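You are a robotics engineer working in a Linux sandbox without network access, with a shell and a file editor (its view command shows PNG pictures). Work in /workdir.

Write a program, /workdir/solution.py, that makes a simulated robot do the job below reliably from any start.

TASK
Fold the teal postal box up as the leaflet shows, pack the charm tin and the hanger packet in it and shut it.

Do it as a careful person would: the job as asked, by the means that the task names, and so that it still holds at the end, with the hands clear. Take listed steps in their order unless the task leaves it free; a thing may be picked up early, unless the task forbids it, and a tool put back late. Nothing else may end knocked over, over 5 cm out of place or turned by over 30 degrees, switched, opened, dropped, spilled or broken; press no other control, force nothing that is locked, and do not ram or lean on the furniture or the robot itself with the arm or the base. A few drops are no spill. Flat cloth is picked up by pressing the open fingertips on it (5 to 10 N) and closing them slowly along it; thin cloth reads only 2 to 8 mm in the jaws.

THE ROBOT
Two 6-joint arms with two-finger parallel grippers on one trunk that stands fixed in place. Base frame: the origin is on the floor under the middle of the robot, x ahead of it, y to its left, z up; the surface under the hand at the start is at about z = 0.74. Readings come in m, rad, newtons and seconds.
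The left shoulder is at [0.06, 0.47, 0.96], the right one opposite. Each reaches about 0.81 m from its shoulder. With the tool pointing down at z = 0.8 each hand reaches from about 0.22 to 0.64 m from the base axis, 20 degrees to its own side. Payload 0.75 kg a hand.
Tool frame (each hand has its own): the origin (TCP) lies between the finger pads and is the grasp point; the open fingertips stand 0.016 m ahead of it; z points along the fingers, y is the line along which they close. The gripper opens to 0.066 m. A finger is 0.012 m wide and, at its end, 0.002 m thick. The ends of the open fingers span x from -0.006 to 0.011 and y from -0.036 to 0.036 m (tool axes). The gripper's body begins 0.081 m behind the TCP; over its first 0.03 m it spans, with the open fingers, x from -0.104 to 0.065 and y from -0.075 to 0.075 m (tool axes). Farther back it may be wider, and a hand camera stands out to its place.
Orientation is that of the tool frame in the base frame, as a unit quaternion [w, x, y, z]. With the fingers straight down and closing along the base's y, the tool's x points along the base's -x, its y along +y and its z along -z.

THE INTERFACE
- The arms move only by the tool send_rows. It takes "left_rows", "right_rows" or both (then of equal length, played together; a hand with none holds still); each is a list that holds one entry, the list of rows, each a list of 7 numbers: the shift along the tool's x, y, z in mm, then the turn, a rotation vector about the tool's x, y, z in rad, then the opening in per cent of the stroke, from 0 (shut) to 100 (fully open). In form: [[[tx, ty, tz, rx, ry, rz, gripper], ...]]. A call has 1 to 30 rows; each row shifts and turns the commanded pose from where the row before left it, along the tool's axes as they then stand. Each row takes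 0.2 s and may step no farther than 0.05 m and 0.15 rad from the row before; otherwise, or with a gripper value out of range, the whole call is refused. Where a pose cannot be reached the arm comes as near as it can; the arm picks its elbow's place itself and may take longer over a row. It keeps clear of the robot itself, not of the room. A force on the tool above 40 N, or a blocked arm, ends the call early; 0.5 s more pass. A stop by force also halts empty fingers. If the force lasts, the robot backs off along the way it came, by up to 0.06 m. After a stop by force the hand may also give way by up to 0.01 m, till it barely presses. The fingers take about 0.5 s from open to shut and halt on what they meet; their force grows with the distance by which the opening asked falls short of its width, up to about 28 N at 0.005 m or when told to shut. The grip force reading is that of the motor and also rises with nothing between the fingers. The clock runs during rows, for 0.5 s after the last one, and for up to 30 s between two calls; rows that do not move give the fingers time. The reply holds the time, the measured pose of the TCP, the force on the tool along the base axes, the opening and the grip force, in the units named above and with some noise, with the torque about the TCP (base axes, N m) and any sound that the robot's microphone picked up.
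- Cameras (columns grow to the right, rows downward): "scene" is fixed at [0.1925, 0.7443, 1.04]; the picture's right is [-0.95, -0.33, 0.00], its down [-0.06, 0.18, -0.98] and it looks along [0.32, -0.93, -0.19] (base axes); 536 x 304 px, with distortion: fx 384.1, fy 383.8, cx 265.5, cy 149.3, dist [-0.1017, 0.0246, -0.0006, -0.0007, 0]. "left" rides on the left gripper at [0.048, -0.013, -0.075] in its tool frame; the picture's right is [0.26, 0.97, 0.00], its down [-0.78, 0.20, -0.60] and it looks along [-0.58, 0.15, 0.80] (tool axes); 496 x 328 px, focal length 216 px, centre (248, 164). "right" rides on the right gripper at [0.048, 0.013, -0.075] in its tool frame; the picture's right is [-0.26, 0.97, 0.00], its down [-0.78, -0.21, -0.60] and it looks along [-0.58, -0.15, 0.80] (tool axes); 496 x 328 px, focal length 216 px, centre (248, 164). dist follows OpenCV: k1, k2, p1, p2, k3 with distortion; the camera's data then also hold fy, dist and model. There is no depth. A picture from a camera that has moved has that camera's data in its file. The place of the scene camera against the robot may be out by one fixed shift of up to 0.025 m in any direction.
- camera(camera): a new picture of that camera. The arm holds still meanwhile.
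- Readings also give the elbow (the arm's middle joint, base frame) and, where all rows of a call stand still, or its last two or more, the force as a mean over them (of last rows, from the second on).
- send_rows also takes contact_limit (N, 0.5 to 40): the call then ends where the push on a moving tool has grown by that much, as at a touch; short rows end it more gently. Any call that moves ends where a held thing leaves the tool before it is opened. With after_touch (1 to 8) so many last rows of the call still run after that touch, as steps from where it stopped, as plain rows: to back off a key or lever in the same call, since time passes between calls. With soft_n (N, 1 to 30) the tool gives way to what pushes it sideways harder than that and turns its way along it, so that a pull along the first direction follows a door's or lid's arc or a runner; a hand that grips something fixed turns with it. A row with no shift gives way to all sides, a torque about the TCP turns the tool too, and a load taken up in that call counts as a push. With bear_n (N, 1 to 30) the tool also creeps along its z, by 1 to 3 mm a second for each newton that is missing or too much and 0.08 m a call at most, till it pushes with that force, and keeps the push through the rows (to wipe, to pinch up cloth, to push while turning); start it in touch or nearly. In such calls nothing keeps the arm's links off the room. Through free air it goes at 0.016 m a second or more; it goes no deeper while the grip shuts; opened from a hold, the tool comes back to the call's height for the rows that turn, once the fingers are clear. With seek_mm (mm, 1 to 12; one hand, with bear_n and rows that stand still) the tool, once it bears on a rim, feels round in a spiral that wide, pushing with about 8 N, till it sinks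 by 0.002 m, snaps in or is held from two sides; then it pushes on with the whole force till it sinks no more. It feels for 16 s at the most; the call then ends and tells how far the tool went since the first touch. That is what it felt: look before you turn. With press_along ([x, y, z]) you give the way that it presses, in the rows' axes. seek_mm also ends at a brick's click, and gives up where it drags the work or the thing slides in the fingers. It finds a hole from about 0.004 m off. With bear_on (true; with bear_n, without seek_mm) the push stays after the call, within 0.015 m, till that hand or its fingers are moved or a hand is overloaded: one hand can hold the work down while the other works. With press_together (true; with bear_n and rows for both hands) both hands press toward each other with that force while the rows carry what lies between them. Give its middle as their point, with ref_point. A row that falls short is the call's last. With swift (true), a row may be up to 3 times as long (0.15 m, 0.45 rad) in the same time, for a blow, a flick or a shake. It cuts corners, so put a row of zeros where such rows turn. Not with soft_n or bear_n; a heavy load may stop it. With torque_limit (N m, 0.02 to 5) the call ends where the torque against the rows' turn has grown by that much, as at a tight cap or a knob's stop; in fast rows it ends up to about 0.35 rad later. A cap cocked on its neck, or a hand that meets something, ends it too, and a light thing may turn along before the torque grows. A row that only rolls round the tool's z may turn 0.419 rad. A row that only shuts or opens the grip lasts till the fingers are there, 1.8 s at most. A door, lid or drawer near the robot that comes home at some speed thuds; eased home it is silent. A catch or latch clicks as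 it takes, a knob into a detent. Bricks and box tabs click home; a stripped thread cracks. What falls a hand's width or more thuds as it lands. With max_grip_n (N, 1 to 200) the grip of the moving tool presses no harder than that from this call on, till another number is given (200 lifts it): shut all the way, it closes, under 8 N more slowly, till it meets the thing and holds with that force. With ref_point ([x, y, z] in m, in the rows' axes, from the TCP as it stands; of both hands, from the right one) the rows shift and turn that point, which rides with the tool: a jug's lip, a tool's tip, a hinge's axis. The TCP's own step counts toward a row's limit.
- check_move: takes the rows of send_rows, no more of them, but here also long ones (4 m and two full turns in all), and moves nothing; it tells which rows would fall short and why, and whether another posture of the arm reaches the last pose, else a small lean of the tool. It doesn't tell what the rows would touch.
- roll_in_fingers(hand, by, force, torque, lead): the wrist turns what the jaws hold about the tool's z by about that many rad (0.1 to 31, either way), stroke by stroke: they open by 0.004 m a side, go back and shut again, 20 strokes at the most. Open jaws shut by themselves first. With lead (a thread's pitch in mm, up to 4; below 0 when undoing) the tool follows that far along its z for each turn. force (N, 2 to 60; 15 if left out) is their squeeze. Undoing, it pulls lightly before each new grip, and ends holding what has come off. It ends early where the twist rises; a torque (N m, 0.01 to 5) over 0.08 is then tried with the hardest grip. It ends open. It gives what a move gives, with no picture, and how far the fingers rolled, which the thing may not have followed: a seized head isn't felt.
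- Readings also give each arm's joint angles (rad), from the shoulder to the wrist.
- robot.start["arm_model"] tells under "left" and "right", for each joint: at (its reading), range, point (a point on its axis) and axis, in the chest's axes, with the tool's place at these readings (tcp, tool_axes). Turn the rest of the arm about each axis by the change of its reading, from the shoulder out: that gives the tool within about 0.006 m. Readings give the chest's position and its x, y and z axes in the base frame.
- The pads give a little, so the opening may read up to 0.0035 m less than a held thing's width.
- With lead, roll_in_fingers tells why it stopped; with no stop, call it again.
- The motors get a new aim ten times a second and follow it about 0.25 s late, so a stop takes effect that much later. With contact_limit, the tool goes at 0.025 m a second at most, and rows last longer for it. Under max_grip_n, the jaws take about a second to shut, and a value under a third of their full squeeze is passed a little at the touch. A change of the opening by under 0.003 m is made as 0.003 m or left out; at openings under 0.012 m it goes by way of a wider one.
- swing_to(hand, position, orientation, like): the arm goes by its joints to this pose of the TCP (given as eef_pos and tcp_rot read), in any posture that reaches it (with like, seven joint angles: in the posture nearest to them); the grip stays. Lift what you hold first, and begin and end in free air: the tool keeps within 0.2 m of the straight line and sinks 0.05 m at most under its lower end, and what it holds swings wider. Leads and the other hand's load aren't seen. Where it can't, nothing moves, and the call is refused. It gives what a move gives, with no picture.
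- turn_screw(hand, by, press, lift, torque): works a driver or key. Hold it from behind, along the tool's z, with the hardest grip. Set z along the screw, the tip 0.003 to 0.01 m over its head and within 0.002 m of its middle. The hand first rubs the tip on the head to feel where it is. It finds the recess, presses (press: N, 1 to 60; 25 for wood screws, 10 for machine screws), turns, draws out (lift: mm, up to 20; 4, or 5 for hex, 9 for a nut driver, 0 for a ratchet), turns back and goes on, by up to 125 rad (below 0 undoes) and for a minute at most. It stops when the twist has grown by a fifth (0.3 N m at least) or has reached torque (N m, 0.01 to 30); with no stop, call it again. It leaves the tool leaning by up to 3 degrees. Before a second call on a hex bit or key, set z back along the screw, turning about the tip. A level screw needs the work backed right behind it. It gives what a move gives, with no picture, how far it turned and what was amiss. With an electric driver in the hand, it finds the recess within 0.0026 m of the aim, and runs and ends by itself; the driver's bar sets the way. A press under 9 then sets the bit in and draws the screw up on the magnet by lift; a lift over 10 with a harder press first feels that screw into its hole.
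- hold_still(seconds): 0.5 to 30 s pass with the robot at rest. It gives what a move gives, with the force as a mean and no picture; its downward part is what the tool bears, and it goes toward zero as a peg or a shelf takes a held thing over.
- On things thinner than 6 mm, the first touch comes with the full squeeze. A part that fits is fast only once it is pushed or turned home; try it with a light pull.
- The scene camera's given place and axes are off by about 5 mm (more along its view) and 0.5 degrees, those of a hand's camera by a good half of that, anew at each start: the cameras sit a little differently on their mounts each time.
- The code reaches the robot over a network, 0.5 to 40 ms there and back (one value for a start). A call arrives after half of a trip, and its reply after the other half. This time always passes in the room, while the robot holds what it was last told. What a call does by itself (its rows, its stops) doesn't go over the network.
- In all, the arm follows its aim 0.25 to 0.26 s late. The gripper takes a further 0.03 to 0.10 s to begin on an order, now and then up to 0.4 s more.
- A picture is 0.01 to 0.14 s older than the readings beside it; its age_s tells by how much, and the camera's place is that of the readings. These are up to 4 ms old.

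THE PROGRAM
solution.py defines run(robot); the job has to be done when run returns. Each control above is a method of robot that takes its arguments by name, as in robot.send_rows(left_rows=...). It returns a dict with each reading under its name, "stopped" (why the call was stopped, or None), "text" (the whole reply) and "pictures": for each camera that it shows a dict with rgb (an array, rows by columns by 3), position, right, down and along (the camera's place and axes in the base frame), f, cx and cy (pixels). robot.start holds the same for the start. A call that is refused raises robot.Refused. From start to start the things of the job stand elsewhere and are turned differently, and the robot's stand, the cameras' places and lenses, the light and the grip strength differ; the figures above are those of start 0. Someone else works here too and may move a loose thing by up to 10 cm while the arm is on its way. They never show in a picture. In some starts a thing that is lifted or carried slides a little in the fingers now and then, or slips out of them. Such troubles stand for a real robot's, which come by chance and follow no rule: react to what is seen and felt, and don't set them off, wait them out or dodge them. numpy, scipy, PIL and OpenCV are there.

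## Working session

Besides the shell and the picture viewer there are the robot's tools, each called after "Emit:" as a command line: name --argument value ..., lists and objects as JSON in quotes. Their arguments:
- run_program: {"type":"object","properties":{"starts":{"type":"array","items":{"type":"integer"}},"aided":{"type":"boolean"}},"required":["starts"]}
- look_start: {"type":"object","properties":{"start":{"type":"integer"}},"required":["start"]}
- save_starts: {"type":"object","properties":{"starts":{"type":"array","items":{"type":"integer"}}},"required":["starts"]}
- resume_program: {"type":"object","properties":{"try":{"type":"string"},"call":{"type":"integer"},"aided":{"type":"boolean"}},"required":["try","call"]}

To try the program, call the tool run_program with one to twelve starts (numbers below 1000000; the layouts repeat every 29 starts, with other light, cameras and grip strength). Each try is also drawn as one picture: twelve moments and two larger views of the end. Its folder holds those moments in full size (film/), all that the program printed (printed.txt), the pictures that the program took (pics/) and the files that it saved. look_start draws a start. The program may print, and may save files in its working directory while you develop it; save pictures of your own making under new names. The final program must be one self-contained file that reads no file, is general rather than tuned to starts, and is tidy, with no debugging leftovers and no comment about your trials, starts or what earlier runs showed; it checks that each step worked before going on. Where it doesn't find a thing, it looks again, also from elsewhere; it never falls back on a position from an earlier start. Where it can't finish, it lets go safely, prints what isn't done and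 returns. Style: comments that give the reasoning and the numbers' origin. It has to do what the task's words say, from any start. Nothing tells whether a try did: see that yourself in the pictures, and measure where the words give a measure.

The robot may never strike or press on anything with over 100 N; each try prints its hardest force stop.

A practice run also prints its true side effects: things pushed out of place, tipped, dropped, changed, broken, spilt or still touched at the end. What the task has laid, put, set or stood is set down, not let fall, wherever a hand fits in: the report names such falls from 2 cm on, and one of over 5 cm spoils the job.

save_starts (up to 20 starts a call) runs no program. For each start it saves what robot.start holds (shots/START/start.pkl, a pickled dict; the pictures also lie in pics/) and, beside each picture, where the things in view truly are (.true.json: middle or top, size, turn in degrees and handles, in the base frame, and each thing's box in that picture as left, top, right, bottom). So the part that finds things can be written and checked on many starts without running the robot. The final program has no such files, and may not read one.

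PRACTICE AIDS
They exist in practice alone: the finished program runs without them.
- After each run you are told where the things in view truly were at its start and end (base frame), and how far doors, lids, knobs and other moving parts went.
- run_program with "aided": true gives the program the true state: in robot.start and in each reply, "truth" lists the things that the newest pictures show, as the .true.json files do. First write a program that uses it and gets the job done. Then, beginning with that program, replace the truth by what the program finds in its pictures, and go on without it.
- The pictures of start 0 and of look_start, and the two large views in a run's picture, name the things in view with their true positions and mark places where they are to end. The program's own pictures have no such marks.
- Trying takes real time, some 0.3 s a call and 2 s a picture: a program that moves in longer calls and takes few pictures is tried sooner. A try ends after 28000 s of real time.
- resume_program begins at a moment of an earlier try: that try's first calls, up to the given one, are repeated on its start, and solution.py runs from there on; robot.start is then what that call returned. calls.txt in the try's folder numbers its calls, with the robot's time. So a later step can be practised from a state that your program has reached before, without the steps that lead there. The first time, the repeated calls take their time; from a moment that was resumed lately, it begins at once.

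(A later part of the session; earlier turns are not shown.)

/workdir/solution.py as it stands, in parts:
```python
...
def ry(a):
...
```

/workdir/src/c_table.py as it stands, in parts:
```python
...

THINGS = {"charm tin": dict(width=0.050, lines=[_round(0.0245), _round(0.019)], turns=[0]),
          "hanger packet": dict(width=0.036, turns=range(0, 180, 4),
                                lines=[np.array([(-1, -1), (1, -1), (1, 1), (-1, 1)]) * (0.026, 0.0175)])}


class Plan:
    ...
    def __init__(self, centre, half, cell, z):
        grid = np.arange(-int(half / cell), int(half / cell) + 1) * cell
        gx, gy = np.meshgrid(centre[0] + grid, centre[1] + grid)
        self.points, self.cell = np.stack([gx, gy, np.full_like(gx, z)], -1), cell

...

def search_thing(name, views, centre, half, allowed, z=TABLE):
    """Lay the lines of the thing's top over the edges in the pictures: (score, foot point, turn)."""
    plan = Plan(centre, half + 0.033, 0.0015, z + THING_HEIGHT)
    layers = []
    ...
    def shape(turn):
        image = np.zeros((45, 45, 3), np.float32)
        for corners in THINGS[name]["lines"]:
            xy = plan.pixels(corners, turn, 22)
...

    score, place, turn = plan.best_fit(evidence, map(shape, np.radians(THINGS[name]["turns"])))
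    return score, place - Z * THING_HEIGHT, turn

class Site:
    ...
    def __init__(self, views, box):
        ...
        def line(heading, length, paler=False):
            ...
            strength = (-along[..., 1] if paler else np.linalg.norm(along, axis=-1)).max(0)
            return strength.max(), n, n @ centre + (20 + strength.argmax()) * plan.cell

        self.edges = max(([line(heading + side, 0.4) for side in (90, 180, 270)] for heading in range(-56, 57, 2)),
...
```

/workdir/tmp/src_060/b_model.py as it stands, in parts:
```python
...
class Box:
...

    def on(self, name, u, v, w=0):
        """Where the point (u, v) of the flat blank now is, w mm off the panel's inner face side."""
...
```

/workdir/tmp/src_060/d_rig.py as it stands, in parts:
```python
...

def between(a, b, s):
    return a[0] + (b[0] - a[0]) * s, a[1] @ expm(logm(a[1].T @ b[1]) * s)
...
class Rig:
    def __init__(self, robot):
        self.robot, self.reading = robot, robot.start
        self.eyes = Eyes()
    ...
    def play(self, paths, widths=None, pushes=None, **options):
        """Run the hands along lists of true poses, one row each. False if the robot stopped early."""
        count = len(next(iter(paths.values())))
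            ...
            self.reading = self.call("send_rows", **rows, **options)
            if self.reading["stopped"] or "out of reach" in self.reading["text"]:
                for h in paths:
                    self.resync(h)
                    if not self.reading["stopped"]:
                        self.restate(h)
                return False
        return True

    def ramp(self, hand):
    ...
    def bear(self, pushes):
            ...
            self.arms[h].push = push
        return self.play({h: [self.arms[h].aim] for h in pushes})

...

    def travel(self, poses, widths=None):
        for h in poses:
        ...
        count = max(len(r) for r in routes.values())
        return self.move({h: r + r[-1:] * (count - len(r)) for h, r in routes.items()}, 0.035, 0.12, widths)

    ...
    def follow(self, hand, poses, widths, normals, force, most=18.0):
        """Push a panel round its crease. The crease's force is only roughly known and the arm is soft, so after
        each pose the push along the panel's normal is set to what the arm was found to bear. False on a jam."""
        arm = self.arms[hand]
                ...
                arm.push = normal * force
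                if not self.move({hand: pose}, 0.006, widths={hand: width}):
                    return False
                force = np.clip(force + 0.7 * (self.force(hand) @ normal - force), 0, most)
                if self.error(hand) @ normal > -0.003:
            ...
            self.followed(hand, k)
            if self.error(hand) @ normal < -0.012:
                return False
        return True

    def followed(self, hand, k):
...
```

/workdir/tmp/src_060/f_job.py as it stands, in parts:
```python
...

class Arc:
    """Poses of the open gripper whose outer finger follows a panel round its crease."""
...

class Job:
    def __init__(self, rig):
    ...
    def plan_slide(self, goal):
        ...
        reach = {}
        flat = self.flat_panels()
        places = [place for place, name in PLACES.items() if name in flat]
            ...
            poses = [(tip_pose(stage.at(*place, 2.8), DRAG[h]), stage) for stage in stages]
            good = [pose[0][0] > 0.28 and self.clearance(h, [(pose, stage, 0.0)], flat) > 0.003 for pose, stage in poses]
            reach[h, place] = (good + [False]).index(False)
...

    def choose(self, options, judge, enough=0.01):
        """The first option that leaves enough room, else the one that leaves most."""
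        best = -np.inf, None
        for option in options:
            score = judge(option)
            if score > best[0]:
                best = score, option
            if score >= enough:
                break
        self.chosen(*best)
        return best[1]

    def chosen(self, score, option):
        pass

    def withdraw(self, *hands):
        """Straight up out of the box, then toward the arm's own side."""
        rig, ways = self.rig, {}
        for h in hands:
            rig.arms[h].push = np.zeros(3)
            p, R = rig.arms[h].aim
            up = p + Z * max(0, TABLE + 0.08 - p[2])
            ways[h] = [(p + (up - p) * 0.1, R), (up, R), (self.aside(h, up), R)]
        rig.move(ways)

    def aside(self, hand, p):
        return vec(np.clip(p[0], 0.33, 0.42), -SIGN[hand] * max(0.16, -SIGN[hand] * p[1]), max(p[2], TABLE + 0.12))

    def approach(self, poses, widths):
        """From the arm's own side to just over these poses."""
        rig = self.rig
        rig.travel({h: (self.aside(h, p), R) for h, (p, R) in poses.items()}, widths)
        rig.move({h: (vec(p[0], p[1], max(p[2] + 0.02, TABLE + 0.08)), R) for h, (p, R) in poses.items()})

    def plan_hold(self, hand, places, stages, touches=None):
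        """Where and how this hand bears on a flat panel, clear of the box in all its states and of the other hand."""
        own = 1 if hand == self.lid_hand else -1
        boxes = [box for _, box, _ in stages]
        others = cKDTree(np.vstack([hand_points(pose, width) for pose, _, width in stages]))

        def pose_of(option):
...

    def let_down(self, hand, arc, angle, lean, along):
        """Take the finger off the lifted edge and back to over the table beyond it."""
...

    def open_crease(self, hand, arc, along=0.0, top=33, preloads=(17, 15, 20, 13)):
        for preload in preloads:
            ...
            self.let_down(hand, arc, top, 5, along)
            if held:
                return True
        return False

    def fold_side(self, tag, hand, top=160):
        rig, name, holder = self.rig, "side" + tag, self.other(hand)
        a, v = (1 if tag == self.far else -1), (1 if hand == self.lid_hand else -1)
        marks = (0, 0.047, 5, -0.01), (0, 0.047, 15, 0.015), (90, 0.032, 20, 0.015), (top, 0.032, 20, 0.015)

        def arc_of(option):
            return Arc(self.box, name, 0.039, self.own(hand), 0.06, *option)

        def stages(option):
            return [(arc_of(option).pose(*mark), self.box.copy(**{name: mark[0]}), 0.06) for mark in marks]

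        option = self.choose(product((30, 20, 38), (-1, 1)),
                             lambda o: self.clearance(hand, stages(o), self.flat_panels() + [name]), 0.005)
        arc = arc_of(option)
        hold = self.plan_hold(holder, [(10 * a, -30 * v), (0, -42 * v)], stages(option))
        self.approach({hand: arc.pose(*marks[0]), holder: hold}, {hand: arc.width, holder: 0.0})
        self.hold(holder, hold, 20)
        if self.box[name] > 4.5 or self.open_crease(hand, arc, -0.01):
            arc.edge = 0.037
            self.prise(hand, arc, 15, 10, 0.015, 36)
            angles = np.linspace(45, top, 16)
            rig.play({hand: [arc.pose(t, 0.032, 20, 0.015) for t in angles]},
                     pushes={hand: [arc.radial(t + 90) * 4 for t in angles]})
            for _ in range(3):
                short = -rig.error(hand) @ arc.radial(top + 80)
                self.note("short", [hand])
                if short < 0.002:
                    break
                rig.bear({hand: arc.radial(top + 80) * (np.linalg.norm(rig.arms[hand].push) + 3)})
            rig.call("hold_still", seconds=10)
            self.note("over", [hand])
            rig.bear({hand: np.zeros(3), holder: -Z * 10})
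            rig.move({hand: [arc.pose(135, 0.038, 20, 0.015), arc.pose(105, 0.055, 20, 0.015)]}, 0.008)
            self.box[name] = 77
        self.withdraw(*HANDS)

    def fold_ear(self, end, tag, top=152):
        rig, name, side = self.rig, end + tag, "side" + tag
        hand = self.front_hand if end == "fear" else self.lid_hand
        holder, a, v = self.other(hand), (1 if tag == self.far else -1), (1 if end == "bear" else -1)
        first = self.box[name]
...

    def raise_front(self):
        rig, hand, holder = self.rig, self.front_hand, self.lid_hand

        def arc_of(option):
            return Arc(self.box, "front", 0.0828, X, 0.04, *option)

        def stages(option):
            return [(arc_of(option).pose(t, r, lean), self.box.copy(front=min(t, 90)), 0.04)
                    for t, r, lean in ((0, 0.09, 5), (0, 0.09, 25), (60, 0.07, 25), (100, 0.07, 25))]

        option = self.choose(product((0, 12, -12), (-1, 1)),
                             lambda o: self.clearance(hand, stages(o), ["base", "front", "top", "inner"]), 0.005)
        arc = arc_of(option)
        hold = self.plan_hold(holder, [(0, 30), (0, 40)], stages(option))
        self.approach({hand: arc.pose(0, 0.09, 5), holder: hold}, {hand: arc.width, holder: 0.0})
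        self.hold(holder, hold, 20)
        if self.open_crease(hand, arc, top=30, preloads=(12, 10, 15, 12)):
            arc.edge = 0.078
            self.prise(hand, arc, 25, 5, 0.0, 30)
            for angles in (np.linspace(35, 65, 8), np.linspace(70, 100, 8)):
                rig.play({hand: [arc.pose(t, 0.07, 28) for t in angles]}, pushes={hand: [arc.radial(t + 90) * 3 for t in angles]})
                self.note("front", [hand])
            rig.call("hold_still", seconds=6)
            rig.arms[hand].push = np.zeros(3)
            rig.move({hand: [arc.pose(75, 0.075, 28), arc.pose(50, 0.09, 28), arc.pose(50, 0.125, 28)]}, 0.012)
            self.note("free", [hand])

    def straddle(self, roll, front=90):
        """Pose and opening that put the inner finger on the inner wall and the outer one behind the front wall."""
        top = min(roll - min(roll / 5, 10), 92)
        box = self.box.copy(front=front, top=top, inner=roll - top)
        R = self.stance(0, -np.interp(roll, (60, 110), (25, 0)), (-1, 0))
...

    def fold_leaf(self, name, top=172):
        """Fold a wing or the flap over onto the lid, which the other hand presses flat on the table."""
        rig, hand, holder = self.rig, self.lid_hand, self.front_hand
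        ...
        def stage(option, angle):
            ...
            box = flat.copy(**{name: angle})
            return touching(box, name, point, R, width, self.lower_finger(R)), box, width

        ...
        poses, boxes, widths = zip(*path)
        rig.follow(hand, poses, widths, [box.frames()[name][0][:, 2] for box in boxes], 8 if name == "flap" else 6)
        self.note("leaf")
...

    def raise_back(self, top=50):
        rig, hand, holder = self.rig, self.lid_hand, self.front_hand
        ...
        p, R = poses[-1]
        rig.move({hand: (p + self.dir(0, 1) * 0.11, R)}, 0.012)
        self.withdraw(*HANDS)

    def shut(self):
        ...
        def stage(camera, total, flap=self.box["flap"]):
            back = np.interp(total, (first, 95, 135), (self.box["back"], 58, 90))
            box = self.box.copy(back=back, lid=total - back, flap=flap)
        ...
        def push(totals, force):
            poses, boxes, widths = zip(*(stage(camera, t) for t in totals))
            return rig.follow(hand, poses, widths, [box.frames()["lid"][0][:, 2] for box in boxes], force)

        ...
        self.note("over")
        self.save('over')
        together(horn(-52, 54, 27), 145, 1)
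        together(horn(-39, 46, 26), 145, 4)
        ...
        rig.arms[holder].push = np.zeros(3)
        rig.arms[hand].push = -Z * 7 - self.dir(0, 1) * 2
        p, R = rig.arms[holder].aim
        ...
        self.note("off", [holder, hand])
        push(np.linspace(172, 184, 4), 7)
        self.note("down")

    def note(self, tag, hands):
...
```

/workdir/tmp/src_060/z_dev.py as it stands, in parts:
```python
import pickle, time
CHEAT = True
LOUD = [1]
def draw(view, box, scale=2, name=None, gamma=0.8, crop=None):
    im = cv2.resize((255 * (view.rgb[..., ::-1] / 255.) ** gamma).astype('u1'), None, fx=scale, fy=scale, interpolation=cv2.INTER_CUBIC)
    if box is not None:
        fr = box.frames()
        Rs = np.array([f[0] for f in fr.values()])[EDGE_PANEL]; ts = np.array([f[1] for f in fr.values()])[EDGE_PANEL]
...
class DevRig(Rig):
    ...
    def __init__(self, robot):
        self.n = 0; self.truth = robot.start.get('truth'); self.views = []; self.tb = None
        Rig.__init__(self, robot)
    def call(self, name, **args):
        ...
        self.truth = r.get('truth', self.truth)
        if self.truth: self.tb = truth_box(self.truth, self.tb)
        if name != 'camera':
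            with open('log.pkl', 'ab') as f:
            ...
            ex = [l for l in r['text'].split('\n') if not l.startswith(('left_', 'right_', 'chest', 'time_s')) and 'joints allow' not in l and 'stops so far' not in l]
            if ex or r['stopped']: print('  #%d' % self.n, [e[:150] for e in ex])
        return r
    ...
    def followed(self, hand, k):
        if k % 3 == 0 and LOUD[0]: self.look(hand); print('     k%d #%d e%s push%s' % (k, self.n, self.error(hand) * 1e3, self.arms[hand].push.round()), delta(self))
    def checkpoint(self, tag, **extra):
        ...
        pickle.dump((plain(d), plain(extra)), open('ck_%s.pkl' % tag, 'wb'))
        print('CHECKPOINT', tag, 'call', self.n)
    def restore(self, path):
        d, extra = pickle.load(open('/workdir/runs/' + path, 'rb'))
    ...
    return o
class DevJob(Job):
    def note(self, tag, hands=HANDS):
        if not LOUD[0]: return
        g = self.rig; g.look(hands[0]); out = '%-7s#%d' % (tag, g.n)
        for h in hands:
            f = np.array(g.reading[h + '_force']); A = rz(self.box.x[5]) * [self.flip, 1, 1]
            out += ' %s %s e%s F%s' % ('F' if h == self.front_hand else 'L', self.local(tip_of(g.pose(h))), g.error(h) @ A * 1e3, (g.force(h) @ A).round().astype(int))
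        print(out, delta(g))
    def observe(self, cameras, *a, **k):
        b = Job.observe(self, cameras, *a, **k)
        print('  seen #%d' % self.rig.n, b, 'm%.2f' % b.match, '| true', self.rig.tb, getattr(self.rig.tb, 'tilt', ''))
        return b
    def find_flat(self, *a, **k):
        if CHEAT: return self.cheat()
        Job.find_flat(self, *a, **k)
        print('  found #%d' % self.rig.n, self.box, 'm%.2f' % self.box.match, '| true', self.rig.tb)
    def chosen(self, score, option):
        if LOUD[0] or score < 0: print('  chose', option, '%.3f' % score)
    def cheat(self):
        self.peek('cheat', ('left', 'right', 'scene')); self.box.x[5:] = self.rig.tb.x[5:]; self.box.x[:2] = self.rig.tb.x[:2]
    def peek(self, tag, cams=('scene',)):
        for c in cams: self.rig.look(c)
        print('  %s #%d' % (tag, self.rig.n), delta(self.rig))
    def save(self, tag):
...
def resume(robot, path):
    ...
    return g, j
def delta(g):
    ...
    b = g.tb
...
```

```bash
cd /workdir; python3 - <<'E'
s=open('src/c_table.py').read()
s=s.replace('''            return strength.max(), n, n @ centre + (20 + strength.argmax()) * plan.cell
''','''            first = (strength > 0.75 * strength.max()).argmax()
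            first += strength[first:first + 3].argmax()
            return strength[first], n, n @ centre + (20 + first) * plan.cell
''')
s=s.replace('''THINGS = {"charm tin": dict(width=0.050, lines=[_round(0.0245), _round(0.019)], turns=[0]),
          "hanger packet": dict(width=0.036, turns=range(0, 180, 4),
                                lines=[np.array([(-1, -1), (1, -1), (1, 1), (-1, 1)]) * (0.026, 0.0175)])}
''','''class Thing:
    """The tin or the packet: the lines on its top, its width in the fingers, and where its foot was last seen."""

    def __init__(self, name, width, lines):
        self.name, self.width, self.lines, self.round = name, width, lines, len(lines[0]) > 4
        self.radius = np.linalg.norm(lines[0], axis=1).max()
        self.place, self.turn = None, 0.0

    def outline(self, place, turn):
        corners = np.pad(self.lines[0], ((0, 0), (0, 1)))
        return place + np.vstack([corners + (np.roll(corners, 1, 0) - corners) * s for s in np.arange(0, 1, 0.2)]) @ rz(turn).T

    def gap(self, points):
        off = points - self.place
        aside = cKDTree(self.outline(0, self.turn)[:, :2]).query(off[:, :2])[0]
        aside[np.hypot(off[:, 0], off[:, 1]) < self.width / 2] = 0
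        return np.hypot(aside, np.maximum(off[:, 2] - THING_HEIGHT, 0)).min()


def things_to_pack():
    return [Thing("charm tin", 0.050, [_round(0.0245), _round(0.019)]),
            Thing("hanger packet", 0.036, [np.array([(-1, -1), (1, -1), (1, 1), (-1, 1)]) * (0.026, 0.0175)])]
''')
s=s.replace('def search_thing(name, views,','def search_thing(thing, views,').replace('THINGS[name]["lines"]','thing.lines')
s=s.replace('''    score, place, turn = plan.best_fit(evidence, map(shape, np.radians(THINGS[name]["turns"])))
''','''    turns = [0] if thing.round else range(0, 180, 3 if half < 0.05 else 12)
    score, place, turn = plan.best_fit(evidence, map(shape, np.radians(turns)))
''')
s=s.replace('''        grid = np.arange(-int(half / cell), int(half / cell) + 1) * cell
        gx, gy = np.meshgrid(centre[0] + grid, centre[1] + grid)
''','''        gx, gy = np.meshgrid(*(c + np.arange(-int(h / cell), int(h / cell) + 1) * cell for c, h in zip(centre, np.broadcast_to(half, 2))))
''').replace("half + 0.033","np.add(half, 0.033)").replace("3 if half < 0.05","3 if np.max(half) < 0.05")
open('src/c_table.py','w').write(s)

s=open('src/d_rig.py').read()
s=s.replace('''def between(a, b, s):''','''class Setback(Exception):
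    """A step can't go on as planned; the hands back off and the program looks again."""


class Stopped(Setback):
    """The robot ended a move early."""


def between(a, b, s):''',1)
s=s.replace("self.robot, self.reading = robot, robot.start","self.robot, self.reading, self.clicks = robot, robot.start, 0")
s=s.replace(' one row each. False if the robot stopped early."""',' one row each."""')
s=s.replace('''            if self.reading["stopped"] or "out of reach" in self.reading["text"]:
                for h in paths:
                    self.resync(h)
                    if not self.reading["stopped"]:
                        self.restate(h)
                return False
        return True
''','''            self.clicks += str(self.reading.get("heard")).count("click")
            why = self.reading["stopped"]
            if why or "out of reach" in self.reading["text"]:
                for h in paths:
                    self.resync(h)
                raise Stopped(why or "a pose was out of reach")
''')
s=s.replace('''                if not self.move({hand: pose}, 0.006, widths={hand: width}):
                    return False
''','''                self.move({hand: pose}, 0.006, widths={hand: width})
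''')
s=s.replace('''            if self.error(hand) @ normal < -0.012:
                return False
        return True
''','''            if self.error(hand) @ normal < -0.012:
                raise Setback("a panel doesn't give way")
''').replace(" False on a jam.","")
s=s.replace("        return self.play(","        self.play(").replace("        return self.move(","        self.move(")
s=s.replace("def travel(self, poses, widths=None):","def travel(self, poses, widths=None, **options):").replace("0.035, 0.12, widths)","0.035, 0.12, widths, **options)")
open('src/d_rig.py','w').write(s)

old=open('src/f_job.py').read()
def method(name):
    i=old.index('    def %s('%name); j=old.find('\n    def ',i+5)
    return old[i:(j if j>0 else len(old))].rstrip()+'\n'
arc=old[old.index('class Arc:'):old.index('class Job:')].rstrip()+'\n'
import pickle; pickle.dump((arc,{n:method(n) for n in 'orient at dir local stance press release other clearance plan_hold flat_panels own hold prise let_down open_crease fold_side fold_ear raise_front straddle drag rocked fold_leaf lower_finger raise_back shut'.split()}),open('tmp/meth.pkl','wb'))
E
rm src/f_job.py
cat > tmp/gen.py <<'E'
import pickle
arc,M=pickle.load(open('tmp/meth.pkl','rb'))
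def m(*names): return '\n'.join(M[n] for n in names)
work='''

# ---------------------------------------------------------------- what all steps share
class Work:
    def __init__(self, rig):
        self.rig, self.things = rig, things_to_pack()
        self.box = self.site = self.carried = None
        self.middle = 0.0

'''+m('orient','at','dir','local','stance','other','own','lower_finger','flat_panels')+'''
    def placed(self, x, lid_y):
        """The box as it is, lying along y with its floor's middle at x and lid_y toward the lid's hand."""
        box = self.box.copy()
        box.x[[0, 1, 5]] = x, self.middle + self.flip * lid_y, np.pi * (self.flip < 0)
        return box

    def room(self, hand, pose, width=0.0):
        """How much room the arm has in this pose, in m; a joint's margin of 0.1 rad counts as 0.01 m."""
        asked = fk(hand, ik(hand, *pose)[0] - self.rig.eyes.offsets(hand))
        points = hand_points(pose, width)
        low = points[points[:, 2] < TABLE + 0.04]
        return min(joint_margin(hand, asked) / 10, gap_to_stand(hand_points(asked, width)) - 0.017, gap_to_stand(points),
                   self.site.gap_to_leaflet(points),
                   *(t.gap(low) for t in self.things if len(low) and t.place is not None and t is not self.carried))

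'''+m('clearance')+'''
    def choose(self, options, judge, enough=0.01):
        """The first option that leaves enough room, else the one that leaves most."""
        best = -np.inf, None
        for option in options:
            score = judge(option)
            if score > best[0]:
                best = score, option
            if score >= enough:
                break
        self.chosen(*best)
        if best[0] < -0.006:
            raise Setback("no room for the hand")
        return best[1]

    def chosen(self, score, option):
        pass

    def note(self, tag, hands=HANDS):
        pass

    def aside(self, hand, pose):
        """A waiting place on the arm's own side, clear of the box and the leaflet."""
        p, R = pose
        side = -SIGN[hand]
        p = vec(np.clip(p[0], 0.33, 0.42), self.middle + side * max(0.16, side * (p[1] - self.middle)), max(p[2], TABLE + 0.12))
        while gap_to_box(hand_points((p, R), STROKE), self.box) < 0.02:
            p = p + Z * 0.01
        return p - self.site.leaflet[1] * max(0, 0.03 - self.site.gap_to_leaflet(hand_points((p, R), STROKE))), R

    def withdraw(self, *hands):
        """Straight up out of the box, then toward the arm's own side."""
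        rig, ways = self.rig, {}
        for h in hands:
            rig.arms[h].push = np.zeros(3)
            p, R = rig.arms[h].aim
            up = p + Z * max(0, TABLE + 0.08 - p[2])
            waiting = self.aside(h, (up, R))
            ways[h] = [(p + (up - p) * 0.1, R), (up, R), waiting if joint_margin(h, waiting) > 0.05 else (up + Z * 0.04, R)]
        rig.move(ways)

    def approach(self, poses, widths):
        """From the arm's own side to just over these poses; the other hand gets out of the way."""
        rig = self.rig
        waiting = {h: self.aside(h, poses.get(h, rig.arms[h].aim)) for h in HANDS}
        rig.travel(waiting, widths, max_grip_n=200)
        rig.move({h: (vec(p[0], p[1], max(p[2] + 0.02, TABLE + 0.08)), R) for h, (p, R) in poses.items()})
        self.glance(poses)

    def recover(self):
        """Let go of whatever is held or pressed and get the hands clear."""
        rig = self.rig
        for _ in range(3):
            try:
                for h in HANDS:
                    rig.arms[h].aim, rig.arms[h].push = (rig.pose(h)[0], rig.arms[h].aim[1]), np.zeros(3)
                    if rig.width(h) > rig.arms[h].width + 0.0015:
                        rig.grip(h, min(rig.width(h) + 0.025, STROKE))
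                rig.move({h: (arm.aim[0] - arm.aim[1][:, 2] * 0.02, arm.aim[1]) for h, arm in rig.arms.items()}, 0.005)
                self.withdraw(*HANDS)
                break
            except Stopped:
                continue
        self.carried = None

'''+m('press','release','hold','plan_hold')
open('src/f_work.py','w').write(work)

fold='''

# ---------------------------------------------------------------- folding
'''+arc+'''

class Folding(Work):
'''+m('prise','let_down','open_crease')+'''
    def fold_side(self, tag, hand, top=160):
        rig, name, holder = self.rig, "side" + tag, self.other(hand)
        a, v = (1 if tag == self.far else -1), (1 if hand == self.lid_hand else -1)
        first = self.box[name]
        marks = (0, 0.047, 5, -0.01), (0, 0.047, 15, 0.015), (90, 0.032, 20, 0.015), (top, 0.032, 20, 0.015)

        def arc_of(option):
            return Arc(self.box, name, 0.039, self.own(hand), 0.06, *option)

        def stages(option):
            return [(arc_of(option).pose(*mark), self.box.copy(**{name: mark[0]}), 0.06) for mark in marks]

        ears = ["fear" + tag, "bear" + tag]
        option = self.choose(product((30, 20, 38), (-1, 1)),
                             lambda o: self.clearance(hand, stages(o), self.flat_panels() + [name] + ears), 0.005)
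        arc = arc_of(option)
        hold = self.plan_hold(holder, [(10 * a, -30 * v), (0, -42 * v)], stages(option))
        entry = arc.pose(*marks[0]) if first < 25 else arc.pose(first - 25, 0.045, 20, 0.015)
        self.approach({hand: entry, holder: hold}, {hand: arc.width, holder: 0.0})
        self.hold(holder, hold, 20)
        if first < 4.5:
            self.open_crease(hand, arc, -0.01)
        if first < 25:
            arc.edge = 0.037
            self.prise(hand, arc, 15, 10, 0.015, 36)
        else:
            rig.move({hand: entry}, 0.012)
        angles = np.linspace(45 if first < 25 else first - 15, top, 16)
        rig.play({hand: [arc.pose(t, 0.032, 20, 0.015) for t in angles]},
                 pushes={hand: [arc.radial(t + 90) * 4 for t in angles]})
        for _ in range(3):
            short = -rig.error(hand) @ arc.radial(top + 80)
            self.note("short", [hand])
            if short < 0.002:
                break
            rig.bear({hand: arc.radial(top + 80) * (np.linalg.norm(rig.arms[hand].push) + 3)})
        rig.call("hold_still", seconds=10)
        self.note("over", [hand])
        rig.bear({hand: np.zeros(3), holder: -Z * 10})
        rig.move({hand: [arc.pose(135, 0.038, 20, 0.015), arc.pose(105, 0.055, 20, 0.015)]}, 0.008)
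        self.box[name] = 0.59 * top
        for ear in ears:
            self.box[ear] = -40
        self.withdraw(*HANDS)

'''+m('fold_ear')+'''
    def raise_front(self):
        rig, hand, holder = self.rig, self.front_hand, self.lid_hand

        def arc_of(option):
            return Arc(self.box, "front", 0.0828, X, 0.04, *option)

        def stages(option):
            return [(arc_of(option).pose(t, r, lean), self.box.copy(front=min(t, 90)), 0.04)
                    for t, r, lean in ((0, 0.09, 5), (0, 0.09, 25), (60, 0.07, 25), (100, 0.07, 25))]

        option = self.choose(product((0, 12, -12), (-1, 1)),
                             lambda o: self.clearance(hand, stages(o), ["base", "front", "top", "inner"]), 0.005)
        arc = arc_of(option)
        hold = self.plan_hold(holder, [(0, 30), (0, 40)], stages(option))
        self.approach({hand: arc.pose(0, 0.09, 5), holder: hold}, {hand: arc.width, holder: 0.0})
        self.hold(holder, hold, 20)
        if self.box.on("inner", 0, -137)[2] < TABLE + 0.007:
            self.open_crease(hand, arc, top=30, preloads=(12, 10, 15, 12))
        arc.edge = 0.078
        self.prise(hand, arc, 25, 5, 0.0, 30)
        angles = np.linspace(35, 100, 16)
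        rig.play({hand: [arc.pose(t, 0.07, 28) for t in angles]}, pushes={hand: [arc.radial(t + 90) * 3 for t in angles]})
        self.note("front", [hand])
        rig.call("hold_still", seconds=6)
        rig.arms[hand].push = np.zeros(3)
        rig.move({hand: [arc.pose(75, 0.075, 28), arc.pose(50, 0.09, 28), arc.pose(50, 0.125, 28)]}, 0.012)
        self.box["front"], self.box["top"], self.box["inner"] = 51, 10, 2
        self.withdraw(*HANDS)

'''+m('straddle')+'''
    def roll_over(self):
        rig, hand, holder = self.rig, self.front_hand, self.lid_hand
        rolled, front = self.box["top"] + self.box["inner"], self.box["front"]
        marks = [(rolled, front - 15), (rolled, min(front + 15, 88)), (max(rolled, 40), 88)]
        marks += [(roll, 90) for roll in (60, 80, 100, 115, 130) if roll > rolled + 10]
        stages = [self.straddle(*mark) for mark in marks]
        hold = self.plan_hold(holder, [(0, 30), (0, 40)], [(pose, box, width) for pose, width, box in stages[:5]])
        (p, R), width, _ = stages[0]
        self.approach({hand: (p + Z * 0.04, R), holder: hold}, {hand: width, holder: 0.0})
        self.hold(holder, hold, 20)
        rig.move({hand: (p, R)}, 0.012)
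        for (roll, _), (pose, width, box) in list(zip(marks, stages))[1:]:
            normal = box.frames()["inner"][0][:, 2]
            if roll > 95 and rig.arms[holder].push.any():
                self.withdraw(holder)
            rig.arms[hand].push = normal * 3 if roll < 95 else Z * normal[2] * 8
            rig.move({hand: pose}, 0.004, widths={hand: width})
            self.note("r%d" % roll, [hand])
            if np.linalg.norm(rig.error(hand)) > 0.015:
                raise Setback("the inner wall doesn't roll over")
        self.press_tabs()

    def press_tabs(self):
        """Pinch the inner wall to the front wall and press it down till its two tabs click into their slots."""
        rig, hand = self.rig, self.front_hand
        p, R = self.straddle(180)[0]
        rig.arms[hand].push, rig.clicks = np.zeros(3), 0
        rig.move({hand: (p + Z * 0.006, R)}, widths={hand: 0.0}, rows=5, max_grip_n=200)
        self.note("pinch", [hand])
        for grip, force in ((6, 14), (6, 22), (6, 27), (10, 32), (4, 32), (15, 32)):
            if rig.clicks < 2:
                rig.grip(hand, 0.0, max_grip_n=grip)
                rig.bear({hand: -Z * force})
                self.note("tabs", [hand])
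        rig.bear({hand: np.zeros(3)})
        rig.grip(hand, 0.03 if rig.clicks else STROKE)
        self.box["front"], self.box["top"], self.box["inner"] = (90, 82, 98) if rig.clicks else (59, 60, 60)
        self.withdraw(*HANDS)

    def set_lid(self):
        """Lift the lid once by the flap's end: its crease keeps some 10 degrees, so that fingers fit under it."""
        hand, holder = self.lid_hand, self.front_hand

        def arc_of(option):
            return Arc(self.box, "back", 0.167, X, 0.04, *option)

        def stages(option):
            return [(arc_of(option).pose(t, 0.17, 5 + t / 5), self.box.copy(back=t), 0.04) for t in (0, 32)]

        option = self.choose(product((0, 12, -12), (-1, 1)), lambda o: self.clearance(hand, stages(o), self.flat_panels()), 0.005)
        arc = arc_of(option)
        hold = self.plan_hold(holder, [(0, 10), (0, 25)], stages(option))
        self.approach({hand: arc.pose(0, 0.175, 5), holder: hold}, {hand: arc.width, holder: 0.0})
        self.hold(holder, hold, 20)
        self.open_crease(hand, arc, top=32, preloads=(12, 10, 15, 12))
        self.box["lid"] = 10
        self.withdraw(*HANDS)

'''+m('rocked','fold_leaf','raise_back','shut')
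fold=fold.replace('''            if held:
                return True
        return False
''','''            if held:
                return
        raise Setback("the finger slips off the card's edge")
''')
fold=fold.replace('''        rig.move({hand: (p + self.dir(0, 1) * 0.11, R)}, 0.012)
''','''        rig.move({hand: (p + self.dir(0, 1) * 0.11, R)}, 0.012)
        self.box["back"], self.box["lid"] = 21, 22
''')
fold=fold.replace('np.interp(total, (first, 95, 135), (self.box["back"], 58, 90))','np.interp(total, (first, 130), (self.box["back"], 90))')
fold=fold.replace("        self.save('over')\n","").replace("return rig.follow(","rig.follow(")
fold=fold.replace('''        push(np.linspace(172, 184, 4), 7)
        self.note("down")
''','''        push(np.linspace(174, 181, 3), 5)
        self.note("down")
        rig.call("hold_still", seconds=3)
        self.box["back"], self.box["lid"], self.box["flap"] = 87, 93, 86
        self.release(hand, 0.02)
        self.withdraw(*HANDS)
''').replace("rig.arms[hand].push = -Z * 7 - self.dir(0, 1) * 2","rig.arms[hand].push = -Z * 6 - self.dir(0, 1) * 2")
open('src/g_fold.py','w').write(fold)
print(M['drag'])
E
python3 tmp/gen.py >/dev/null
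cat > src/h_shift.py <<'E'


# ---------------------------------------------------------------- sliding the box about
def _press_places():
    places = {("base", 0, -10), ("back", 0, 80), ("lid", 0, 165)}
    for s, tag in ((1, "R"), (-1, "L")):
        places |= {("fear" + tag, s * 96, -72), ("bear" + tag, s * 96, 72), ("wing" + tag, s * 87, 150),
                   ("inner", s * 40, -118), ("flap", s * 40, 206)}
    return sorted(places)


DRAG = {h: frame(vec(0.1, SIGN[h] * 0.5, -1), x=vec(-1, -SIGN[h], 0)) for h in HANDS}


class Sliding(Work):
    def way_to(self, goal):
        """The blank's poses on the way to goal. It turns about its own middle and keeps off the leaflet's foot."""
        turn = wrap(goal.x[5] - self.box.x[5])
        start, end = self.box.at(0, 42, 0), goal.at(0, 42, 0)
        count = int(max(np.linalg.norm(end - start) / 0.03, abs(turn) / 0.17)) + 1
        stages = [self.box]
        for s in np.arange(1, count + 1) / count:
            stage = self.box.copy()
            stage.x[5] += turn * s
            stage.x[:2] += (start + (end - start) * s - stage.at(0, 42, 0))[:2]
            stage.x[:2] -= self.site.leaflet[1][:2] * max(0, 0.012 - self.site.gap_to_leaflet(stage.corners()))
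            stages.append(stage)
        return stages

    def plan_slide(self, stages):
        """The two places to bear on that take the blank farthest along its way, and that part of the way."""
        flat = self.flat_panels()
        places = [(u, v) for name, u, v in _press_places() if name in flat]
        reach = {}
        for h, place in product(HANDS, places):
            reach[h, place] = 0
            for stage in stages:
                point = stage.at(*place, 2.8)
                if point[0] < 0.28 or self.site.inside(point) < 0.015 \
                        or self.clearance(h, [(tip_pose(point, DRAG[h]), stage, 0.0)], flat) < 0.003:
                    break
                reach[h, place] += 1
        best = None
        for pair in permutations(places, 2):
            apart = np.array([stage.at(*pair[0], 0) - stage.at(*pair[1], 0) for stage in stages])
            n = min(reach["left", pair[0]], reach["right", pair[1]], (list(apart[:, 1] > 0.07) + [False]).index(False))
            length = np.linalg.norm(apart[0])
            if n > 1 and length > 0.08 and (best is None or n + length > best[0]):
                best = n + length, dict(zip(HANDS, pair)), stages[:n]
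        if best is None:
            raise Setback("no two places on the blank are in reach")
        return best[1:]

    def slide(self, goal):
        """Drag the blank toward the pose goal with a finger of each hand bearing on it."""
        rig = self.rig
        places, stages = self.plan_slide(self.way_to(goal))
        self.approach({h: tip_pose(self.box.at(*places[h], 2.8), DRAG[h]) for h in HANDS}, dict.fromkeys(HANDS, 0.0))
        for h in HANDS:
            self.press(h, self.box.at(*places[h], 2.8), DRAG[h], 0.0, 9)
        tips = {h: self.box.local(tip_of(rig.pose(h))) for h in HANDS}
        for self.box in stages[1:]:
            ways = {h: tip_pose(self.box.at(*tips[h]), DRAG[h]) for h in HANDS}
            for h in HANDS:
                rig.arms[h].push = -Z * 9 + unit(ways[h][0] - rig.arms[h].aim[0]) * 5
            rig.move(ways, 0.006)
        for h in HANDS:
            rig.arms[h].aim = rig.pose(h)[0], DRAG[h]
            self.release(h, 0.09)

    def drag(self, goal):
        """Take the finished tray by its double front wall and slide it to the pose goal."""
        rig, hand = self.rig, self.front_hand

        def stage(box, camera):
            return tip_pose(box.at(0, -51, 22), frame(-Z, x=X * camera @ rz(wrap(box.x[5] - goal.x[5])).T)), box, 0.03

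        camera = self.choose((-1, 1), lambda c: self.clearance(hand, [stage(self.box, c), stage(goal, c)], ("front", "top", "inner")))
        self.approach({hand: stage(self.box, camera)[0]}, {hand: 0.03})
        rig.move({hand: stage(self.box, camera)[0]}, 0.012)
        rig.grip(hand, 0.0, max_grip_n=15)
        rig.move({hand: stage(goal, camera)[0]}, 0.01, 0.05)
        rig.grip(hand, 0.03)
        self.box = goal
        self.withdraw(hand)
E
cat > src/i_pack.py <<'E'


# ---------------------------------------------------------------- carrying the tin and the packet
def grasp(place, heading, lean):
    """Fingertips 5 mm over a thing's foot; they close across heading, and the hand leans along it."""
    return tip_pose(place + Z * 0.005, rot(Z, heading) @ rot(Y, lean) @ DOWN)


class Packing(Work):
    def plan_carry(self, thing, goals, height, detours=()):
        """Hand, poses from the grasp to the release, and goal for the easiest way that has room."""
        opening = thing.width + 0.008
        headings = range(0, 360, 30) if thing.round else np.degrees(thing.turn) + vec(0, 180)
        flat, options = self.flat_panels(), []

        def room(hand, place, heading, lean, width):
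            return min(self.clearance(hand, [(grasp(place, heading, lean), self.box, width)], flat), 0.006)

        for hand, lean in product(HANDS, (0, 12, -12, 22, -22)):
            picks = {h: room(hand, thing.place, h, lean, STROKE) for h in headings}
            if max(picks.values()) < 0:
                continue
            puts = {(k, h): room(hand, goal, h, lean, opening) for k, goal in enumerate(goals) for h in range(0, 360, 30)}
            for (start, a), ((k, end), b) in product(picks.items(), puts.items()):
                turn = (end - start + 180) % 360 - 180
                if min(a, b) > 0:
                    options.append((abs(lean) / 20 + abs(turn) / 90 + k / 2 - min(a, b) * 500, hand, lean, start, turn, k))

        def stages(option):
            (_, hand, lean, start, turn, k), detour = option
            corners = np.array([thing.place, *detour, goals[k]])
            corners[:, 2] = TABLE + height
            gone = np.r_[0, np.cumsum(np.linalg.norm(np.diff(corners, axis=0), axis=1))] + 1e-6 * np.arange(len(corners))
            stops = np.union1d(gone, np.linspace(0, gone[-1], int(gone[-1] / 0.03 + abs(turn) / 30) + 2))
            places = np.column_stack([np.interp(stops, gone, column) for column in corners.T])
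            turns = turn * stops / gone[-1]
            return [(thing.place, 0), *zip(places, turns), (goals[k], turn)]

        def poses(option):
            return [grasp(place, option[0][3] + turn, option[0][2]) for place, turn in stages(option)]

        def judge(option):
            load = np.vstack([thing.outline(place, thing.turn + np.radians(turn)) for place, turn in stages(option)[1:-1]])
            gap = min(gap_to_box(load, self.box), self.site.gap_to_leaflet(load), gap_to_stand(load)) - 0.003
            return gap - 0.01 if gap < 0 else min(gap, self.clearance(option[0][1], [(p, self.box, opening) for p in poses(option)], flat))

        best = self.choose(product(sorted(options)[:40], [(), *detours]), judge, 0.002)
        return best[0][1], poses(best), goals[best[0][5]], np.radians(best[0][4])

    def hover(self, hand, pose, width):
        rig = self.rig
        above = pose[0] + Z * 0.07, pose[1]
        high = vec(*above[0][:2], max(above[0][2], self.box.corners()[:, 2].max() + 0.04)), pose[1]
        rig.travel({hand: high, self.other(hand): self.aside(self.other(hand), rig.arms[self.other(hand)].aim)}, {hand: width})
        rig.move({hand: above})

    def holds(self, hand, thing):
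        if not -0.005 < self.rig.width(hand) - thing.width < 0.004:
            raise Setback("the %s isn't in the fingers" % thing.name)

    def carry(self, thing, goals, height, detours=()):
        """Take the thing and set it down on one of the goals."""
        rig, self.carried = self.rig, thing
        hand, poses, goal, turn = self.plan_carry(thing, goals, height, detours)
        self.hover(hand, poses[0], STROKE)
        was, was_turned = thing.place, thing.turn
        self.spot(thing, hand)
        change = wrap(2 * (thing.turn - was_turned)) / 2
        if np.linalg.norm(thing.place - was) > 0.015 or abs(change) > 0.3:
            raise Setback("the %s has been moved" % thing.name)
        p, R = tip_pose(thing.place + Z * 0.005, rz(change) @ poses[0][1])
        rig.move({hand: (p + Z * 0.02, R)}, 0.012)
        rig.settle(hand, tries=2)
        rig.move({hand: (p + Z * 0.005, R)}, 0.004)
        if rig.error(hand)[2] > 0.004:
            raise Setback("a finger has come down on the %s" % thing.name)
        rig.move({hand: (p, R)}, 0.004)
        self.note("at", [hand])
        rig.grip(hand, 0.0, max_grip_n=8)
        self.holds(hand, thing)
        self.note("got %.1f" % (rig.width(hand) * 1000), [hand])
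        thing.place = None
        rig.move({hand: poses[1]}, 0.008)
        rig.move({hand: poses[2:-1]}, 0.012, 0.08)
        self.holds(hand, thing)
        p, R = poses[-1]
        rig.settle(hand, tries=1)
        rig.move({hand: (p + Z * 0.008, R)}, 0.006)
        rig.move({hand: (p - Z * 0.001, R)}, 0.002)
        self.note("put", [hand])
        rig.grip(hand, thing.width + 0.008)
        thing.place, thing.turn = goal, thing.turn + turn
        rig.move({hand: (p + Z * 0.05, R)}, 0.008)
        rig.move({hand: (p + Z * 0.07, R)}, widths={hand: STROKE}, rows=2)
        self.carried = None
        self.spot(thing, hand)
        rig.move({hand: (vec(*p[:2], max(p[2] + 0.07, self.box.corners()[:, 2].max() + 0.04)), R)})

    def in_the_way(self, points, stages):
        """How far the points lie inside the ground that the blank sweeps over and that the hands need."""
        x, y = points[..., 0], self.flip * (points[..., 1] - self.middle)
        depth = np.maximum(np.min([x - 0.22, 0.52 - x, y + 0.18, 0.19 - y], axis=0), np.min([x - 0.29, 0.48 - x, y, 0.32 - y], axis=0))
        for stage in stages:
            u, v, _ = np.moveaxis(stage.local(points), -1, 0) / 1000
            depth = np.maximum(depth, np.min([0.116 - abs(u), v + 0.137, 0.222 - v, (0.288 - abs(u) - abs(v - 0.042) * 1.15) * 0.66], axis=0))
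        return depth

    def park(self, thing, stages):
        """Move the thing to the nearest spot of the table where it is out of the way."""
        spots = Plan((0.4, 0), (0.18, 0.44), 0.01, TABLE).points.reshape(-1, 3)
        free = np.minimum(-self.in_the_way(spots, stages) - 0.012, self.site.inside(spots) - 0.012) - thing.radius
        for other in self.things:
            if other is not thing:
                free = np.minimum(free, np.linalg.norm(spots - other.place, axis=1) - 0.095)
        cost = np.linalg.norm(spots - thing.place, axis=1) - 30 * np.minimum(free, 0.003)
        goals = []
        for spot in spots[np.argsort(cost)[:300]]:
            if len(goals) < 4 and all(np.linalg.norm(spot - goal) > 0.06 for goal in goals):
                goals.append(spot)
        self.carry(thing, goals, max(0.028, min(self.box.corners()[:, 2].max() - TABLE + 0.011, 0.051)))

    def packed(self, thing):
        if thing.place is None:
            return False
        a, v, _ = np.abs(self.box.local(thing.outline(thing.place, thing.turn))).max(0)
        return a < 68 and v < 40

    def pack(self, thing):
        """Set the thing on the box's floor, in the half that the other one leaves free."""
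        inside = [self.local(t.place)[0] for t in self.things if t is not thing and self.packed(t)]
        goals = [self.at(a, 1.5, 2.8) for a in (-31, 31) if all(a * b < 0 for b in inside)]
        behind = max(self.local(thing.place)[1], 60)
        detours = [(self.at(a, behind, 0), self.at(a, 15, 0)) for a in (-120, 120)]
        self.carry(thing, goals, 0.051, detours)
E
cat > src/j_job.py <<'E'


# ---------------------------------------------------------------- the whole job
class Unfinished(Exception):
    """The job can't be finished."""


class Job(Looking, Folding, Sliding, Packing):
    def achieve(self, what, done, step, tries=4, enough=None):
        """Repeat step, looking at the box after each go, until done."""
        for _ in range(tries):
            if done():
                return
            try:
                step()
            except Setback as setback:
                print("%s: %s" % (what, setback))
                self.recover()
            self.inspect()
        if not (enough or done)():
            raise Unfinished(what)

    def clear(self, stages):
        for thing in self.things:
            def out_of_the_way():
                return thing.place is not None and (self.packed(thing) and self.rolled()
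                                                    or self.in_the_way(thing.outline(thing.place, thing.turn), stages).max() < 0)
            self.achieve("moving the %s aside" % thing.name, out_of_the_way, lambda: self.park(self.find(thing), stages), 6)

    def bring(self, x, lid_y, within=0.01):
        """Slide the box to where the arms reach what the next step needs."""
        def off():
            goal = self.placed(x, lid_y)
            return max(np.linalg.norm((goal.x - self.box.x)[:2] * [1, 0.6]) / within, abs(wrap(goal.x[5] - self.box.x[5])) / 0.07)

        def step():
            goal = self.placed(x, lid_y)
            self.clear(self.way_to(goal))
            (self.drag if self.rolled() else self.slide)(self.placed(x, lid_y))

        self.achieve("sliding the box into reach", lambda: off() < 1, step, 9, lambda: off() < 2.5)
        self.clear([self.box])

    def fold(self, what, done, place, step, **options):
        def placed_step():
            self.bring(*place)
            step()
        self.achieve("folding " + what, done, placed_step, **options)

    def rolled(self):
        return self.box["front"] > 80 and self.box["top"] + self.box["inner"] > 160

    def settle_on_a_place(self):
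        """Choose which arm takes the lid, and where along y the fingers have table under them all round the box."""
        self.orient(self.box.x[5])

        def margin(middle):
            self.middle = middle
            fingers = [self.placed(x, 0).at(self.flip * a, v, 0) for x, a, v in
                       ((0.345, 125, 0), (0.396, -125, 0), (0.38, 0, -148), (0.396, 60, 235), (0.396, 104, 171))]
            return min(self.site.inside(np.array(fingers)).min(), 0.025) - abs(middle) / 10

        self.middle = max(np.linspace(-0.1, 0.1, 21), key=margin)

    def work(self):
        def side_is_up(tag, least=86):
            return self.box["side" + tag] > least or self.box["fear" + tag] > 45

        def leaf_is(name, least):
            return lambda: self.box[name] > least or self.box["back"] > 15

        for tag, hand, x in ((self.far, self.lid_hand, 0.345), (self.near, self.front_hand, 0.396)):
            self.fold("a side", lambda: side_is_up(tag), (x, 0), lambda: self.fold_side(tag, hand), enough=lambda: side_is_up(tag, 78))
        for end, tag in product(("fear", "bear"), (self.far, self.near)):
            self.fold("an ear", lambda: 70 < self.box[end + tag] < 112, (0.384, 0, 0.012), lambda: self.fold_ear(end, tag))
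        self.fold("the front wall", lambda: self.box["front"] > 40, (0.378, 0, 0.025), self.raise_front)
        self.fold("the inner wall", self.rolled, (0.378, 0, 0.03), self.roll_over)
        self.fold("the lid", lambda: self.box["lid"] + self.box["back"] > 6.5, (0.375, -0.06, 0.02), self.set_lid)
        for tag, x in ((self.far, 0.362), (self.near, 0.395)):
            self.fold("a wing", leaf_is("wing" + tag, 89), (x, -0.06, 0.012), lambda: self.fold_leaf("wing" + tag),
                      enough=leaf_is("wing" + tag, 85))
        self.fold("the flap", leaf_is("flap", 55), (0.385, -0.06, 0.02), lambda: self.fold_leaf("flap", 120))
        self.fold("the back wall", lambda: self.box["back"] > 15, (0.385, -0.06, 0.02), self.raise_back)
        for thing in self.things:
            self.achieve("packing the " + thing.name, lambda: self.packed(thing), lambda: self.pack(self.find(thing)), 8)
        self.fold("the lid shut", lambda: self.box["back"] > 78 and self.box["back"] + self.box["lid"] > 172, (0.385, -0.06, 0.025), self.shut)
E
cat > src/i_look.py <<'E'


# ---------------------------------------------------------------- looking
class Looking(Work):
    def views(self, cameras):
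        views = [self.rig.look(camera) for camera in cameras]
        for view in views:
            self.rig.eyes.mask(view)
        return views

    def overview(self):
        """Pictures of the whole table from over the leaflet's top."""
        views = []
        for tilt, width in ((-20, STROKE), (-5, 0.03), (10, STROKE), (25, STROKE)):
            self.rig.travel({h: (vec(0.30, -SIGN[h] * 0.17, 1.06), rot(Y, -tilt) @ DOWN) for h in HANDS}, dict.fromkeys(HANDS, width))
            views += self.views(HANDS)
        return views + self.views(["scene"])

    def look_pose(self, hand, target, toward, distance, heading=0.0):
        """The camera this far from target, which it sees 12 degrees off the fingers' line, clear of the fingers."""
        R = frame(-toward, y=rot(Z, heading) @ Y) @ ry(np.radians(12))
        return target + unit(toward) * distance - R @ self.rig.eyes.mount(hand)[0], R

    def close_views(self, hand):
        """Eight pictures of the blank from low down in unlike postures, which tell the joints' offsets apart."""
        rig, random, side, views = self.rig, np.random.default_rng(0), -SIGN[hand], []
        rig.travel({self.other(hand): (vec(0.28, -side * 0.3, 1.06), DOWN)})
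        for _ in range(400):
            target = self.box.at(0, 42, 0) + vec(*random.uniform(-0.06, 0.06, 2), 0)
            toward = vec(random.uniform(-0.7, 0.4), side * random.uniform(-0.1, 0.9), 1)
            pose = self.look_pose(hand, target, toward, random.uniform(0.17, 0.28), -side * random.uniform(-20, 130))
            if len(views) < 8 and joint_margin(hand, pose) > 0.2 and all(
                    self.room(hand, step, STROKE) > 0.012 and step[0][2] > TABLE + 0.075 for step in rig.route(hand, pose)[::-1]):
                rig.travel({hand: pose}, {hand: STROKE})
                views += self.views([hand])
        return views

    def survey(self):
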